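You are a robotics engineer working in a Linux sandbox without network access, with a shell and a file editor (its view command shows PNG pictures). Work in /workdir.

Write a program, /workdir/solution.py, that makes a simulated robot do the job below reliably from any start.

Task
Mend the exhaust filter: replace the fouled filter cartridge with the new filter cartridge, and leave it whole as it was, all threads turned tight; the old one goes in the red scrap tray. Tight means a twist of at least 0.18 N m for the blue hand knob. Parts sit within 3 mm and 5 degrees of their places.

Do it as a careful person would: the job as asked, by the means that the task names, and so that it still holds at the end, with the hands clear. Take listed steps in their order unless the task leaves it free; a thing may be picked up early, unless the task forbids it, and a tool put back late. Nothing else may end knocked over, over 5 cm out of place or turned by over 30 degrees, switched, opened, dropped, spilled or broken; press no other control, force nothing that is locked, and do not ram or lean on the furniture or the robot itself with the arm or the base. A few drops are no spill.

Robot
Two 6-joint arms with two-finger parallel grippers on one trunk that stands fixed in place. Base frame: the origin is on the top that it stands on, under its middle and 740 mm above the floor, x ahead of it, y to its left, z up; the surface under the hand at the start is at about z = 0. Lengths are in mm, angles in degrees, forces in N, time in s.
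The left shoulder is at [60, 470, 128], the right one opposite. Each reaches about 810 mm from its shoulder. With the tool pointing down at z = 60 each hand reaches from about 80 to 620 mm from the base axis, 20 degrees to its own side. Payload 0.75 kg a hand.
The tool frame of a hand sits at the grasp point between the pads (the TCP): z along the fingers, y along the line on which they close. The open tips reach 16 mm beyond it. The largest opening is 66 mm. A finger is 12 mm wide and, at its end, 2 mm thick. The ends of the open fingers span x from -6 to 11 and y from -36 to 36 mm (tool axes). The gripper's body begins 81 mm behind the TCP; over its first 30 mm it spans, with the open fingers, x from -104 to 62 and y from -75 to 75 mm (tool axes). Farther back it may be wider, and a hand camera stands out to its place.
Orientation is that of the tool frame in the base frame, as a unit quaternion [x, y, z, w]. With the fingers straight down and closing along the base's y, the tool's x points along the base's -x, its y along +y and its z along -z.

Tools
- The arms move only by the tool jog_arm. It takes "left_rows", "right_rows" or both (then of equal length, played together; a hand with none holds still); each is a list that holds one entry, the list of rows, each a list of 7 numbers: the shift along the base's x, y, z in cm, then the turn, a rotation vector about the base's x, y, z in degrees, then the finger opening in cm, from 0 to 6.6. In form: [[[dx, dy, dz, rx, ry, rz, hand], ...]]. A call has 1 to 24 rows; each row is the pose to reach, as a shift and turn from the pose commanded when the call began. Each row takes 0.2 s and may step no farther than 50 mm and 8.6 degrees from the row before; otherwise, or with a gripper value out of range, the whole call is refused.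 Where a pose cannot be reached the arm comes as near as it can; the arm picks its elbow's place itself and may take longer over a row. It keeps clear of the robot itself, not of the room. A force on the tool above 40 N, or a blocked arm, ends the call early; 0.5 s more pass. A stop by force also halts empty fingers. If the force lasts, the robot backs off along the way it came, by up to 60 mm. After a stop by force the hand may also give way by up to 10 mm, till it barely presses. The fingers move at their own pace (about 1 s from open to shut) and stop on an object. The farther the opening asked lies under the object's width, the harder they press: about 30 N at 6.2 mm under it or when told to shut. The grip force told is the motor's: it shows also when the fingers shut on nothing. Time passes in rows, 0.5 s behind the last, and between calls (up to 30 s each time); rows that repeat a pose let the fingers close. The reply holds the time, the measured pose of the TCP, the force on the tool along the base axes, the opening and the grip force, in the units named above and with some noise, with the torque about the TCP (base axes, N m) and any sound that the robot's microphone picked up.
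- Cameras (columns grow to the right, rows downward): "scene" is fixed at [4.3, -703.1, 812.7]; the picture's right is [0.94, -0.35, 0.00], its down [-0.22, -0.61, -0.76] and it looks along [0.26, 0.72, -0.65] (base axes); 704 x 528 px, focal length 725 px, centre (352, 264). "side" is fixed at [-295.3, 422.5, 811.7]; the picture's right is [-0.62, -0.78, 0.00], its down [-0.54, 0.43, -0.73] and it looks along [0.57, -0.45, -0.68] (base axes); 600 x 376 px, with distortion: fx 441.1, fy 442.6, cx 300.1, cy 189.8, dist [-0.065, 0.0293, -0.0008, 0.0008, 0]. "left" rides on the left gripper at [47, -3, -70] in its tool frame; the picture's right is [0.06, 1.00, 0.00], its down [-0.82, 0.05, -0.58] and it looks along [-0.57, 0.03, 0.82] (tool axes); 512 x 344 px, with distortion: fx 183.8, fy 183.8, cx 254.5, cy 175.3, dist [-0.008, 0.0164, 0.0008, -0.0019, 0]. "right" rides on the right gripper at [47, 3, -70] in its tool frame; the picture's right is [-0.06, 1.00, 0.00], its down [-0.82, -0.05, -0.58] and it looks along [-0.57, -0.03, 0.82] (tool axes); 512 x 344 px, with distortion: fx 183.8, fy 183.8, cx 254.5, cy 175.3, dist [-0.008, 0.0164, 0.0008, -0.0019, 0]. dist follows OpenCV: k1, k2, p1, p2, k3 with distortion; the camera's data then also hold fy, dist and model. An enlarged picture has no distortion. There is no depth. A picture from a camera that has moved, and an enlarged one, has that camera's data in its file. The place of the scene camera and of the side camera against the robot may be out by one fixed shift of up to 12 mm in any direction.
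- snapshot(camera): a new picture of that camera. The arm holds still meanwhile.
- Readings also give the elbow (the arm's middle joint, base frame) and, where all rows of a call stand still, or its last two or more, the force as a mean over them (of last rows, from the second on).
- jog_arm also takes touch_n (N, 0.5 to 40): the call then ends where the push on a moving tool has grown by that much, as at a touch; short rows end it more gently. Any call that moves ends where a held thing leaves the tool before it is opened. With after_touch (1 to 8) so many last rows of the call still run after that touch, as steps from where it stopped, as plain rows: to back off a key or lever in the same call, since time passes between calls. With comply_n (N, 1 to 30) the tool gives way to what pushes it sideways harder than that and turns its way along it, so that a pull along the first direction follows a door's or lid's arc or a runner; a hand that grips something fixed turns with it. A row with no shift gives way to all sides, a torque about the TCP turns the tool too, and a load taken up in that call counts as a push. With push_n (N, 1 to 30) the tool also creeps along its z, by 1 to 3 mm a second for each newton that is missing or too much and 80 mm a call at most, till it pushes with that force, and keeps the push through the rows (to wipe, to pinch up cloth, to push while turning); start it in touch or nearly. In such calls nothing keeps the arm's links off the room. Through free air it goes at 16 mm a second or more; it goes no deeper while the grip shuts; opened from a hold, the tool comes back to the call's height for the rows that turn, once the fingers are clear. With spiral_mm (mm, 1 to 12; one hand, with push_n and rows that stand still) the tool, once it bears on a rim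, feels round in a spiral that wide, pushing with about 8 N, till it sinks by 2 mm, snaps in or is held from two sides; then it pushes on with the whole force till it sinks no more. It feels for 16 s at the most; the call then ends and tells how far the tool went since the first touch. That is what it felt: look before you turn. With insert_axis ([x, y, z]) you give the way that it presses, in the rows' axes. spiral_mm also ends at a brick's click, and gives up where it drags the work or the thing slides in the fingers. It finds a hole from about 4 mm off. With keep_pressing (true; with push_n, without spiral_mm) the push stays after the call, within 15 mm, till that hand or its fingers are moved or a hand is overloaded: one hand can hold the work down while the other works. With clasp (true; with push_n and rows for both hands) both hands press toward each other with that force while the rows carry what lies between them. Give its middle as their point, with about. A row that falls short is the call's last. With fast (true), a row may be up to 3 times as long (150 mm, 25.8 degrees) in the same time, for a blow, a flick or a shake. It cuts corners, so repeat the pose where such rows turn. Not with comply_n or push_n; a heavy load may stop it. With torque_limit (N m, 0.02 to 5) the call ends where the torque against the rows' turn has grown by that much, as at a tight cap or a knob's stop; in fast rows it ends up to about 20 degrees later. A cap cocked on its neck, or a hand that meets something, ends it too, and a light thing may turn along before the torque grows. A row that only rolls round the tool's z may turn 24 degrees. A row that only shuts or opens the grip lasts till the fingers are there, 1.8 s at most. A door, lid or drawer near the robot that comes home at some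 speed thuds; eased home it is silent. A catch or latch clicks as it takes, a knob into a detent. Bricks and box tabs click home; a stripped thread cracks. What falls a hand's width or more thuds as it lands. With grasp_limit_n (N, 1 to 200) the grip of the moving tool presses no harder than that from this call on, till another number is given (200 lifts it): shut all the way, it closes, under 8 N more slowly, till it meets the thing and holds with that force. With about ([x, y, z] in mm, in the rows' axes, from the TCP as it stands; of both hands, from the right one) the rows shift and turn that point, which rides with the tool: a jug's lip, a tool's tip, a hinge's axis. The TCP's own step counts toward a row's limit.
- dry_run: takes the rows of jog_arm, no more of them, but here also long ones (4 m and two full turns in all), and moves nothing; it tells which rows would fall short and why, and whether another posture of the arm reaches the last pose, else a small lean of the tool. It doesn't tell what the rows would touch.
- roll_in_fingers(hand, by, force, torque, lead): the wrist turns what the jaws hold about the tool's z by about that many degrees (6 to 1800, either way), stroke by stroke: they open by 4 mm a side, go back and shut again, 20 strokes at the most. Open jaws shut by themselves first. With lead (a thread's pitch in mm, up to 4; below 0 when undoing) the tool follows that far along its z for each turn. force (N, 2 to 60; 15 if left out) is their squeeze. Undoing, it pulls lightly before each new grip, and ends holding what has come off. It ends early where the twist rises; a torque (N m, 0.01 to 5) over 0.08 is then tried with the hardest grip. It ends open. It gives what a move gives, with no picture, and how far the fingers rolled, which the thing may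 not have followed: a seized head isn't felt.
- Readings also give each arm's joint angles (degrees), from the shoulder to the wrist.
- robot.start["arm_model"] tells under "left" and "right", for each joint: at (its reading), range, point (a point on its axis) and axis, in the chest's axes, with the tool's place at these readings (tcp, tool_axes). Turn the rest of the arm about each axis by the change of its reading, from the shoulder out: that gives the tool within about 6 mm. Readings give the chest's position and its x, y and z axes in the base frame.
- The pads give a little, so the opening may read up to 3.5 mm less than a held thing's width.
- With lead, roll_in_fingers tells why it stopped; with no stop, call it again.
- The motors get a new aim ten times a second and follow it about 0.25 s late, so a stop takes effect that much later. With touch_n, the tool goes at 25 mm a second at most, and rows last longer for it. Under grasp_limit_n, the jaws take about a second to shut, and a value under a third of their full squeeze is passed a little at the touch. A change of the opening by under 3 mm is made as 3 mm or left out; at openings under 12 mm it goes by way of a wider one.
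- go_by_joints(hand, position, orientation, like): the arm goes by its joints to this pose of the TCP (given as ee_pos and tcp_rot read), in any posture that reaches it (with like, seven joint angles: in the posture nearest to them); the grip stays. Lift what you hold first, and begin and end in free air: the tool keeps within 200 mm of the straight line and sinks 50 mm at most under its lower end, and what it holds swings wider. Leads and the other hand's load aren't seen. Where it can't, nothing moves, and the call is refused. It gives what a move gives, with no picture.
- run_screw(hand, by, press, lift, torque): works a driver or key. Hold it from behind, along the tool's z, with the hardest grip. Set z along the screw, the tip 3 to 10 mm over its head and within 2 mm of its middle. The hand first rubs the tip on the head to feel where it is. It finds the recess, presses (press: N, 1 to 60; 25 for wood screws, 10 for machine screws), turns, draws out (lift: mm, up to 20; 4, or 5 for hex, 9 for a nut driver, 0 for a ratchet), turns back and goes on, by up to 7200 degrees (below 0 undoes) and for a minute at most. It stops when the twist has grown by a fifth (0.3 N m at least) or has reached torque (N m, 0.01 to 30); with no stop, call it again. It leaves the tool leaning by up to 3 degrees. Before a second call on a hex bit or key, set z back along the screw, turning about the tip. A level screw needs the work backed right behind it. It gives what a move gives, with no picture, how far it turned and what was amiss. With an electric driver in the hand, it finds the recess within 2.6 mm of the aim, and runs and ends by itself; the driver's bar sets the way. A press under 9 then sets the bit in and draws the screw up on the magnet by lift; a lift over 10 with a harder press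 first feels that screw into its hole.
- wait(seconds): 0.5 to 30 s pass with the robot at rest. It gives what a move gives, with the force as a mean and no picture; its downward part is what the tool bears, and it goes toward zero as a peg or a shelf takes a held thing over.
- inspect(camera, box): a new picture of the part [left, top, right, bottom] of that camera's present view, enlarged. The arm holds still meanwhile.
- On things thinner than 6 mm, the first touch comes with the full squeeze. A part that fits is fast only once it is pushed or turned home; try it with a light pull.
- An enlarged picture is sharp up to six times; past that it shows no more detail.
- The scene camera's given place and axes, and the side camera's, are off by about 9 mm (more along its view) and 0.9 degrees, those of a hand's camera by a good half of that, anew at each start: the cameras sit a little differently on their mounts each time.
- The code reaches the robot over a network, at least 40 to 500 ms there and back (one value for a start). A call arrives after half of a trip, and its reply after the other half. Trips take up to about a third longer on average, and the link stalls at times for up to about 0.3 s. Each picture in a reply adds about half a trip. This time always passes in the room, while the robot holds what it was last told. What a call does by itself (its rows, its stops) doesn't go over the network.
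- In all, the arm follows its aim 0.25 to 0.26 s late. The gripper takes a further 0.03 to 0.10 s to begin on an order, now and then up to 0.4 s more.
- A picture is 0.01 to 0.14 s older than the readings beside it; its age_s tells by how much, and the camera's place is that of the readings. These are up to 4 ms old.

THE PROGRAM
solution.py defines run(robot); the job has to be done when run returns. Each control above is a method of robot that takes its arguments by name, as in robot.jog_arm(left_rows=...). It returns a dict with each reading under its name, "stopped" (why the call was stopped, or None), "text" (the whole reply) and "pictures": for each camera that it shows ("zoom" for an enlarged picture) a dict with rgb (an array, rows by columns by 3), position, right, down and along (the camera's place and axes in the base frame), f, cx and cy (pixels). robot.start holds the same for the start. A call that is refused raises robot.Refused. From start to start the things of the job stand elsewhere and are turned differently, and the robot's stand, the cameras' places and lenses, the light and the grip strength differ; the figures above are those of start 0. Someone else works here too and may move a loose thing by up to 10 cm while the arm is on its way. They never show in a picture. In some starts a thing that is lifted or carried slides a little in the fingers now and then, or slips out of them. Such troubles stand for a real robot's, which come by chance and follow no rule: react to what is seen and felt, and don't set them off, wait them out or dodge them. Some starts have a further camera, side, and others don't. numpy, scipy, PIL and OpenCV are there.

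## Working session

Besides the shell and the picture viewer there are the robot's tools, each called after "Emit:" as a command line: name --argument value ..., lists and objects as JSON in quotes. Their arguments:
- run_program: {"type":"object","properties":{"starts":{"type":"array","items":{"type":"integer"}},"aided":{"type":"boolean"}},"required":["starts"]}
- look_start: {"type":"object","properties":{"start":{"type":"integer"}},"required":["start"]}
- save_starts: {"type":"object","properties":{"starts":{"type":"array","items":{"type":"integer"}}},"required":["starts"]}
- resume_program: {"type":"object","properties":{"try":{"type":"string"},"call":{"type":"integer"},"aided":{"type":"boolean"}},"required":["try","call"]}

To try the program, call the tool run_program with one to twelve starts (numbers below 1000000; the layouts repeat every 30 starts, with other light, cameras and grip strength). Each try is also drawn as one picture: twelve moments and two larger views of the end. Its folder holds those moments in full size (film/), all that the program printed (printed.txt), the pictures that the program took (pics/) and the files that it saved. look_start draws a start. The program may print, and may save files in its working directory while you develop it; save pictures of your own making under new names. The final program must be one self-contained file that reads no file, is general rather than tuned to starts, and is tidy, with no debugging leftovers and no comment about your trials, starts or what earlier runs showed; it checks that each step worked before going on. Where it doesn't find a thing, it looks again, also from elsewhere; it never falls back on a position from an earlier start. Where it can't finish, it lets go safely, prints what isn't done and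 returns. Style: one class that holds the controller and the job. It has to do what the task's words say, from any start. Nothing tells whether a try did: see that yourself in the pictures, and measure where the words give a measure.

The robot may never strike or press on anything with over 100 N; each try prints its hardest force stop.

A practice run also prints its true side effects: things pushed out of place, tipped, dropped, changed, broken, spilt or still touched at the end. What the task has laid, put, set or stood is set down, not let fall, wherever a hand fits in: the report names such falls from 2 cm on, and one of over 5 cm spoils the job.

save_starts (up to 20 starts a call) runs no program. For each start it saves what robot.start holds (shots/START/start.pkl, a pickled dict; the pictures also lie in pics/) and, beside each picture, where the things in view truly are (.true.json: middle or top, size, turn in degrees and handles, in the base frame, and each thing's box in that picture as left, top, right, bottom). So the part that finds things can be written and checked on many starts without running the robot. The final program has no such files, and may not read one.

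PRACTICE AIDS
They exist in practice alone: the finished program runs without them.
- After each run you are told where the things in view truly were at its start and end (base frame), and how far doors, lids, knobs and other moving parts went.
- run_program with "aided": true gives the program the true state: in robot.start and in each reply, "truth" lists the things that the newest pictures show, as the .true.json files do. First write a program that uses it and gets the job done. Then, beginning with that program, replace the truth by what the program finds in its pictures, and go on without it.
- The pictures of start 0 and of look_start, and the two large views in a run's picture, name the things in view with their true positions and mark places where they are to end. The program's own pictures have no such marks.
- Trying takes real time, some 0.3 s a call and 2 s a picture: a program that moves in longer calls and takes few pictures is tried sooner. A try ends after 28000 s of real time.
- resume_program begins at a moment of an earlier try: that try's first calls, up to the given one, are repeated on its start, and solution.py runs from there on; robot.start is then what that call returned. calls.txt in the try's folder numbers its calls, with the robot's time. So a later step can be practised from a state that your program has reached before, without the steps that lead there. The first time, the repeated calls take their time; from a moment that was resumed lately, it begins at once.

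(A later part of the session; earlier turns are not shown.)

View /workdir/v/a.png

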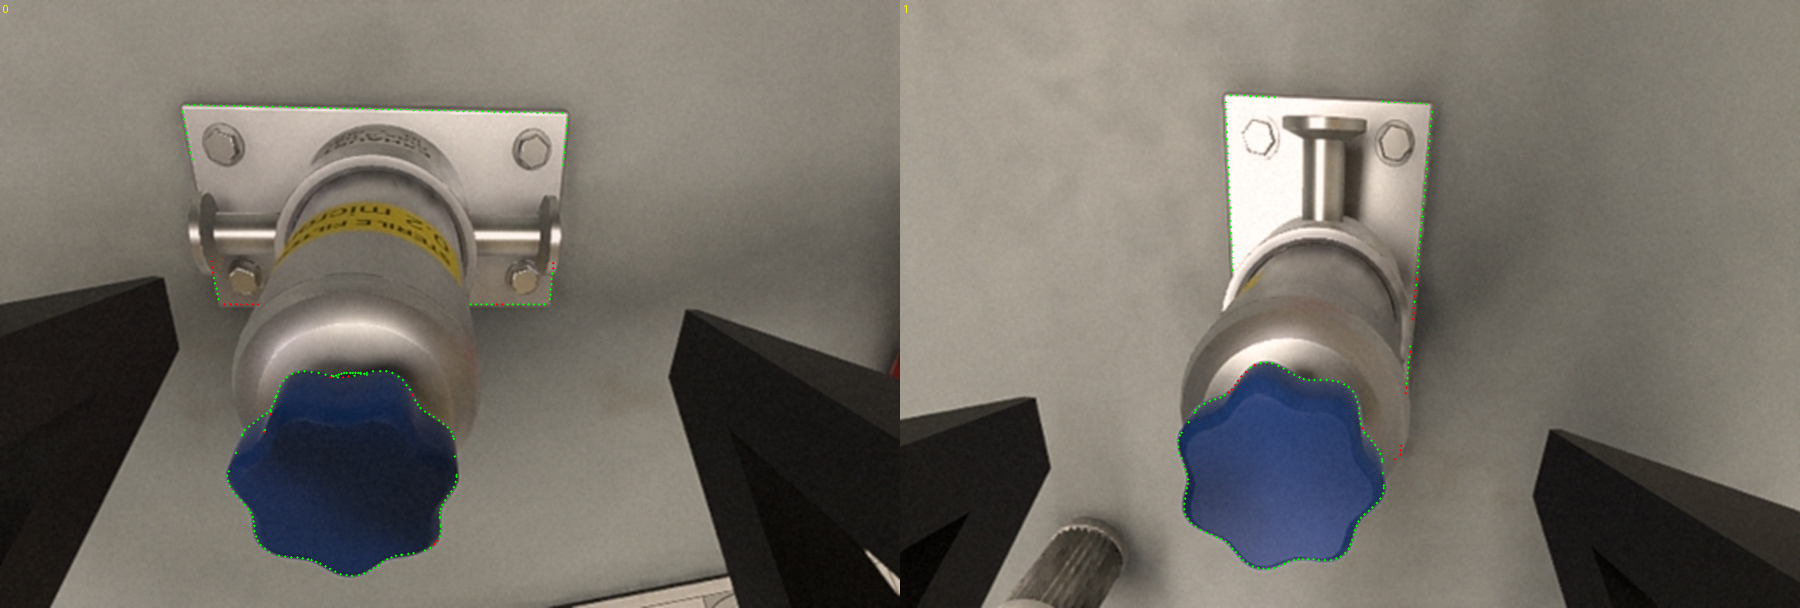

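```bash
cd /workdir; ls; ls dev; cat dev/vision.py
```

```text
dev
pics
runs
shots
solution.py
start0
tab.py
v
a1.py
a2.py
base0.py
e1.py
e2.py
e3.py
e4.py
e5.py
e6.py
e7.py
g1.py
g2.pkl
g2.py
g3.py
kin.py
mont.py
shapes.py
vision.py
vz.py
import cv2
import numpy as np
from scipy.ndimage import gaussian_filter1d, map_coordinates
from scipy.spatial.transform import Rotation

UP = np.array([0.0, 0.0, 1.0])


# ---------------------------------------------------------------- poses

def unit(v):
    v = np.asarray(v, float)
    return v / np.linalg.norm(v, axis=-1, keepdims=True)


def turn(rotvec):
    """Rotation matrix of a rotation vector in degrees."""
    return Rotation.from_rotvec(np.array(rotvec, float), degrees=True).as_matrix()


def turn_of(R):
    """Rotation vector in degrees of a rotation matrix."""
    return Rotation.from_matrix(R).as_rotvec(degrees=True)


def swing(a, b):
    """The shortest rotation that takes direction a to direction b."""
    return Rotation.align_vectors([unit(b)], [unit(a)])[0].as_matrix()


def wrap(angle, period=360.0):
    return (angle + period / 2) % period - period / 2


class Pose:
    """A rigid placement; calling it maps points from its own frame to the outer one."""

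    def __init__(self, p=(0, 0, 0), R=np.eye(3)):
        self.p, self.R = np.array(p, float), np.array(R, float)

    def __call__(self, points):
        return np.asarray(points, float) @ self.R.T + self.p

    def __matmul__(self, other):
        return Pose(self(other.p), self.R @ other.R)

    def inv(self):
        return Pose(-self.R.T @ self.p, self.R.T)

    def shifted(self, d):
        return Pose(self.p + d, self.R)

    def turned(self, R, about):
        return Pose(R @ (self.p - about) + about, R @ self.R)

    @property
    def yaw(self):
        return np.degrees(np.arctan2(self.R[1, 0] - self.R[0, 1], self.R[0, 0] + self.R[1, 1]))

    @property
    def lean(self):
        return np.degrees(np.arccos(np.clip(self.R[2, 2], -1, 1)))


# ---------------------------------------------------------------- pictures

COLOURS = {"bright": (1 / 3, 1 / 3, 1 / 3), "blue": (-0.8, -0.2, 1.0), "red": (1.0, -0.7, -0.3),
           "yellow": (0.5, 0.5, -1.0)}


class View:
    """A picture with its lens and the pose of its camera."""

    def __init__(self, picture, pose=None):
        self.rgb = np.asarray(picture["rgb"], np.float32)
        self.size = np.array(self.rgb.shape[1::-1])
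        self.f = np.array([picture["f"], picture.get("fy", picture["f"])], float)
        self.centre = np.array([picture["cx"], picture["cy"]], float) - 0.5
        self.dist = np.array(picture.get("dist", [0] * 5), float)
        axes = np.column_stack([picture["right"], picture["down"], picture["along"]])
        self.pose = pose or Pose(picture["position"], Rotation.from_matrix(axes).as_matrix())

    def project(self, points):
        q = (np.asarray(points, float) - self.pose.p) @ self.pose.R
        depth = np.maximum(q[..., 2], 1e-3)
        x, y = np.clip(q[..., 0] / depth, -3, 3), np.clip(q[..., 1] / depth, -3, 3)
        k1, k2, p1, p2, k3 = self.dist
        r2 = x * x + y * y
        gain = 1 + r2 * (k1 + r2 * (k2 + r2 * k3))
        return np.stack([x * gain + 2 * p1 * x * y + p2 * (r2 + 2 * x * x),
                         y * gain + p1 * (r2 + 2 * y * y) + 2 * p2 * x * y], -1) * self.f + self.centre

    def on_level(self, pixels, z):
        """Where the rays through these pixels meet the level z."""
        K = np.array([[self.f[0], 0, self.centre[0]], [0, self.f[1], self.centre[1]], [0, 0, 1]])
        flat = cv2.undistortPoints(np.array(pixels, float).reshape(-1, 1, 2), K, self.dist)[:, 0]
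        rays = np.c_[flat, np.ones(len(flat))] @ self.pose.R.T
        return self.pose.p + rays * ((z - self.pose.p[2]) / rays[:, 2:])

    def inside(self, pixels, margin=0):
        return np.all((pixels >= margin) & (pixels <= self.size - 1 - margin), axis=-1)

    def sample(self, pixels):
        pixels = np.asarray(pixels)
        at = [pixels[..., 1], pixels[..., 0]]
        return np.stack([map_coordinates(self.rgb[..., c], at, order=1, mode="nearest") for c in range(3)], -1)

    def scale(self, point):
        """Pixels to the millimetre at this point."""
        return self.f[0] / max((point - self.pose.p) @ self.pose.R[:, 2], 1.0)


# ---------------------------------------------------------------- shapes

class Edges:
    """Points on edges: place, tangent, and the colour step to be met when crossing outwards."""

    def __init__(self, points, tangents, outward, colour=None, sign=1):
        self.points = np.reshape(points, (-1, 3))
        self.tangents = np.broadcast_to(tangents, self.points.shape)
        self.outward = np.broadcast_to(outward, self.points.shape)
        weights = np.array(COLOURS[colour]) * sign if colour else np.zeros(3)
        self.weights = np.broadcast_to(weights, self.points.shape)

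    FIELDS = ("points", "tangents", "outward", "weights")

    @staticmethod
    def join(parts):
        edges = Edges(np.zeros((0, 3)), UP, UP)
        for name in Edges.FIELDS:
            setattr(edges, name, np.concatenate([getattr(e, name) for e in parts]))
        return edges

    def only(self, keep):
        edges = Edges(np.zeros((0, 3)), UP, UP)
        for name in Edges.FIELDS:
            setattr(edges, name, getattr(self, name)[keep])
        return edges


def circle(r, z, count, colour=None, sign=1, centre=(0, 0), arc=(0, 360)):
    """A level circle whose inside has more (sign 1) or less (sign -1) of the colour."""
    a = np.radians(np.linspace(*arc, count, endpoint=False))
    radial = np.c_[np.cos(a), np.sin(a), 0 * a]
    return Edges(radial * r + [*centre, z], np.cross(UP, radial), radial, colour, sign)


def line(a, b, count, outward, colour=None, sign=1):
    return Edges(np.linspace(a, b, count), unit(np.subtract(b, a)), np.array(outward, float), colour, sign)


class Solid:
    """A turned body; its profile lists (z, radius, depth of its seven lobes) from the foot up."""

    def __init__(self, profile, colour=None, sign=1):
        self.profile = np.array([(*row, 0)[:3] for row in profile], float)
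        self.colour, self.sign = colour, sign

    @staticmethod
    def radius(r, lobes, angle):
        return r - lobes * (1 - np.cos(7 * angle)) / 2

    def outline(self, eye, count=112):
        a = np.linspace(0, 2 * np.pi, count, endpoint=False)
        z, r, lobes = (self.profile[:, i, None] for i in range(3))

        def surface(angle):
            radius = self.radius(r, lobes, angle)
            return np.stack([radius * np.cos(angle), radius * np.sin(angle), z + 0 * angle], -1)

        rings = surface(a)
        along = unit(surface(a + 1e-3) - surface(a - 1e-3))
        normals = unit(np.cross(along[:-1] + along[1:], np.diff(rings, axis=0)))
        ends = np.broadcast_to(UP, (1, count, 3))
        faces = np.concatenate([-ends, normals, ends])
        facing = np.sum(faces * (eye - np.concatenate([rings[:1], rings])), -1)
        rim = (facing[:-1] > 0) != (facing[1:] > 0)
        parts = [Edges(rings[rim], along[rim], (faces[:-1] + faces[1:])[rim], self.colour, self.sign)]
        for i, k in zip(*np.nonzero((facing[1:-1] > 0) != np.roll(facing[1:-1] > 0, -1, axis=1))):
            n = (k + 1) % count
            share = facing[i + 1, k] / (facing[i + 1, k] - facing[i + 1, n])
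            low, high = (rings[j, k] + share * (rings[j, n] - rings[j, k]) for j in (i, i + 1))
            steps = int(np.linalg.norm(high - low) / 3)
            if steps > 1:
                parts.append(line(low, high, steps, normals[i, k], self.colour, self.sign))
        return Edges.join(parts)

    def hides(self, points, eye, margin=-0.35):
        """Which of the points the body, grown by the margin, hides from the eye."""
        z = np.unique(np.r_[self.profile[:, 0], np.arange(self.profile[0, 0], self.profile[-1, 0], 3.0)])
        rise = eye[2] - points[:, 2:]
        share = (z - points[:, 2:]) / np.where(np.abs(rise) < 1e-6, 1e-6, rise)
        x, y = (points[:, i, None] + share * (eye[i] - points[:, i, None]) for i in range(2))
        r, lobes = (np.interp(z, self.profile[:, 0], self.profile[:, i]) for i in (1, 2))
        within = np.hypot(x, y) < self.radius(r, lobes, np.arctan2(y, x)) + margin
        return np.any(within & (share > 0.002) & (share < 1), axis=1)


class Model:
    """What is to be seen of a thing: bodies with an outline, marked edges, and bodies that only hide."""

    def __init__(self, solids=(), marks=(), hiders=()):
        self.solids, self.marks, self.hiders = list(solids), list(marks), list(hiders)

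    def __add__(self, other):
        return Model(self.solids + other.solids, self.marks + other.marks, self.hiders + other.hiders)

    def raised(self, height):
        def lift(solid):
            return Solid(solid.profile + [height, 0, 0], solid.colour, solid.sign)

        marks = [Edges.join([m]) for m in self.marks]
        for m in marks:
            m.points = m.points + height * UP
        return Model(map(lift, self.solids), marks, map(lift, self.hiders))

    def hides(self, points, eye, margin=-0.35):
        hidden = np.zeros(len(points), bool)
        for solid in self.solids + self.hiders:
            hidden |= solid.hides(points, eye, margin)
        return hidden

    def edges(self, eye):
        edges = Edges.join([s.outline(eye) for s in self.solids] + self.marks)
        return edges.only(~self.hides(edges.points, eye))


# ---------------------------------------------------------------- fitting shapes to pictures

class Fit:
    """Fits the pose of a model to the edges in a picture."""

    def __init__(self, view, model, pose, cover=None):
        self.view, self.model, self.pose, self.cover = view, model, pose, cover
        self.support = 0.0

    def _edges(self, pose):
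        edges = self.model.edges(pose.inv()(self.view.pose.p))
        points = pose(edges.points)
        keep = self.view.inside(self.view.project(points), 3)
        if self.cover:
            keep &= ~self.cover(points, self.view)
        edges, points = edges.only(keep), points[keep]
        at = self.view.project(points)
        along = unit(self.view.project(points + 0.01 * edges.tangents @ pose.R.T) - at + 1e-12)
        across = along[:, ::-1] * [1, -1]
        out = self.view.project(points + 0.01 * edges.outward @ pose.R.T) - at
        return edges, at, along, across * np.where(np.sum(across * out, -1) < 0, -1, 1)[:, None]

    def _steps(self, edges, at, along, across, reach, blur):
        """The strength of the expected colour step along each edge point's normal."""
        offsets = np.arange(-np.ceil(reach + 2 * blur + 1), np.ceil(reach + 2 * blur + 1) + 0.1, 0.5)
        grid = at[:, None] + offsets[:, None] * across[:, None]
        strip = sum(self.view.sample(grid + s * along[:, None]) for s in (-1.2, 0, 1.2)) / 3
        slope = -2 * gaussian_filter1d(strip, 2 * blur, axis=1, order=1, mode="nearest")
        signed = np.sum(slope * edges.weights[:, None], -1)
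        free = ~edges.weights.any(1)[:, None]
        strength = np.where(free, np.sqrt(np.mean(slope ** 2, -1)), np.maximum(signed, 0))
        return offsets, strength / (0.012 * gaussian_filter1d(strip.mean(-1), 4, axis=1) + 0.8)

    def search(self, span, turns=(0,), about=None):
        """Slides the model over the picture by up to span mm, at each of these turns about its axis."""
        view, best = self.view, (-1, self.pose)
        about = self.pose.p if about is None else about
        scale = view.scale(about)
        stride = max(1, int(scale * 0.7))
        blurred = cv2.GaussianBlur(view.rgb, (0, 0), 0.8 + 0.5 * stride)
        floor = 0.012 * blurred.mean(-1, keepdims=True) + 0.8
        slopes = np.stack([cv2.Sobel(blurred, cv2.CV_32F, *d) / 8 / floor for d in ((1, 0), (0, 1))], -2)
        steps = np.arange(-int(span * scale / stride), int(span * scale / stride) + 1) * stride
        shifts = np.stack(np.meshgrid(steps, steps), -1).reshape(-1, 2)
        for angle in turns:
            pose = self.pose @ Pose(R=turn(angle * UP))
            edges, at, _, across = self._edges(pose)
            if len(at) < 10:
                continue
            score = np.zeros(len(shifts))
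            for i in range(0, len(at), max(1, len(at) // 150)):
                u = np.clip(np.rint(at[i]).astype(int) + shifts, 0, view.size - 1)
                slope = -across[i] @ slopes[u[:, 1], u[:, 0]]
                step = slope @ edges.weights[i] if edges.weights[i].any() else np.sqrt(np.mean(slope ** 2, -1))
                score += np.tanh(np.maximum(step, 0) / 2)
            score /= len(range(0, len(at), max(1, len(at) // 150)))
            if score.max() > best[0]:
                best = score.max(), pose.shifted(view.pose.R[:, :2] @ shifts[score.argmax()] / scale)
        self.support, self.pose = best
        return self

    def refine(self, shift, tilt, spin, about=None, prior=None, reaches=(3, 2, 1.2, 0.8, 0.6)):
        """Robust least squares, with spreads in mm and degrees about a prior pose; reaches in mm."""
        prior = prior or self.pose
        about = prior.p if about is None else about
        spread = np.r_[np.broadcast_to(shift, 3), tilt, tilt, spin]
        x = np.r_[self.pose(prior.inv()(about)) - about, turn_of(prior.R.T @ self.pose.R)]

        def placed(x):
            return prior.turned(turn(prior.R @ x[3:]), about).shifted(x[:3])

        for reach in reaches:
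            edges, at, along, across = self._edges(placed(x))
            if len(at) < 10:
                self.support = 0.0
                return self
            reach = max(2.0, reach * self.view.scale(placed(x)(edges.points.mean(0))))
            offsets, strength = self._steps(edges, at, along, across, reach, min(1.6, 0.6 + reach / 8))
            peaks = (strength[:, 1:-1] >= strength[:, :-2]) & (strength[:, 1:-1] > strength[:, 2:])
            merit = peaks * np.sqrt(strength[:, 1:-1]) * np.exp(-0.7 * (offsets[1:-1] / reach) ** 2)
            k = 1 + np.argmax(merit * (np.abs(offsets[1:-1]) <= reach), axis=1)
            low, top, high = (strength[np.arange(len(k)), k + d] for d in (-1, 0, 1))
            found = offsets[k] + 0.25 * np.clip((low - high) / np.minimum(low - 2 * top + high, -1e-6), -1, 1)
            trust = np.clip(top - 0.6, 0, 2) / 2 * (np.abs(found) <= reach)
            target = np.sum(at * across, -1) + found

            def misses(x):
                return np.sum(self.view.project(placed(x)(edges.points)) * across, -1) - target

            for width in np.geomspace(reach / 1.5, max(0.6, reach / 4), 4):
                miss = misses(x)
                J = np.column_stack([(misses(x + 0.01 * d) - miss) / 0.01 for d in np.eye(6)])
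                weight = trust / (1 + (miss / width) ** 2) ** 2 * 0.5
                H = J.T @ (J * weight[:, None]) + np.diag(1 / spread ** 2)
                x = x - np.linalg.solve(H, J.T @ (weight * miss) + x / spread ** 2)
        self.pose, self.edges = placed(x), edges
        self.good = (np.abs(misses(x)) < max(1.0, 0.5 * reach)) & (trust > 0.15)
        self.support = self.good.mean()
        self.misses = misses(x)
        return self
```

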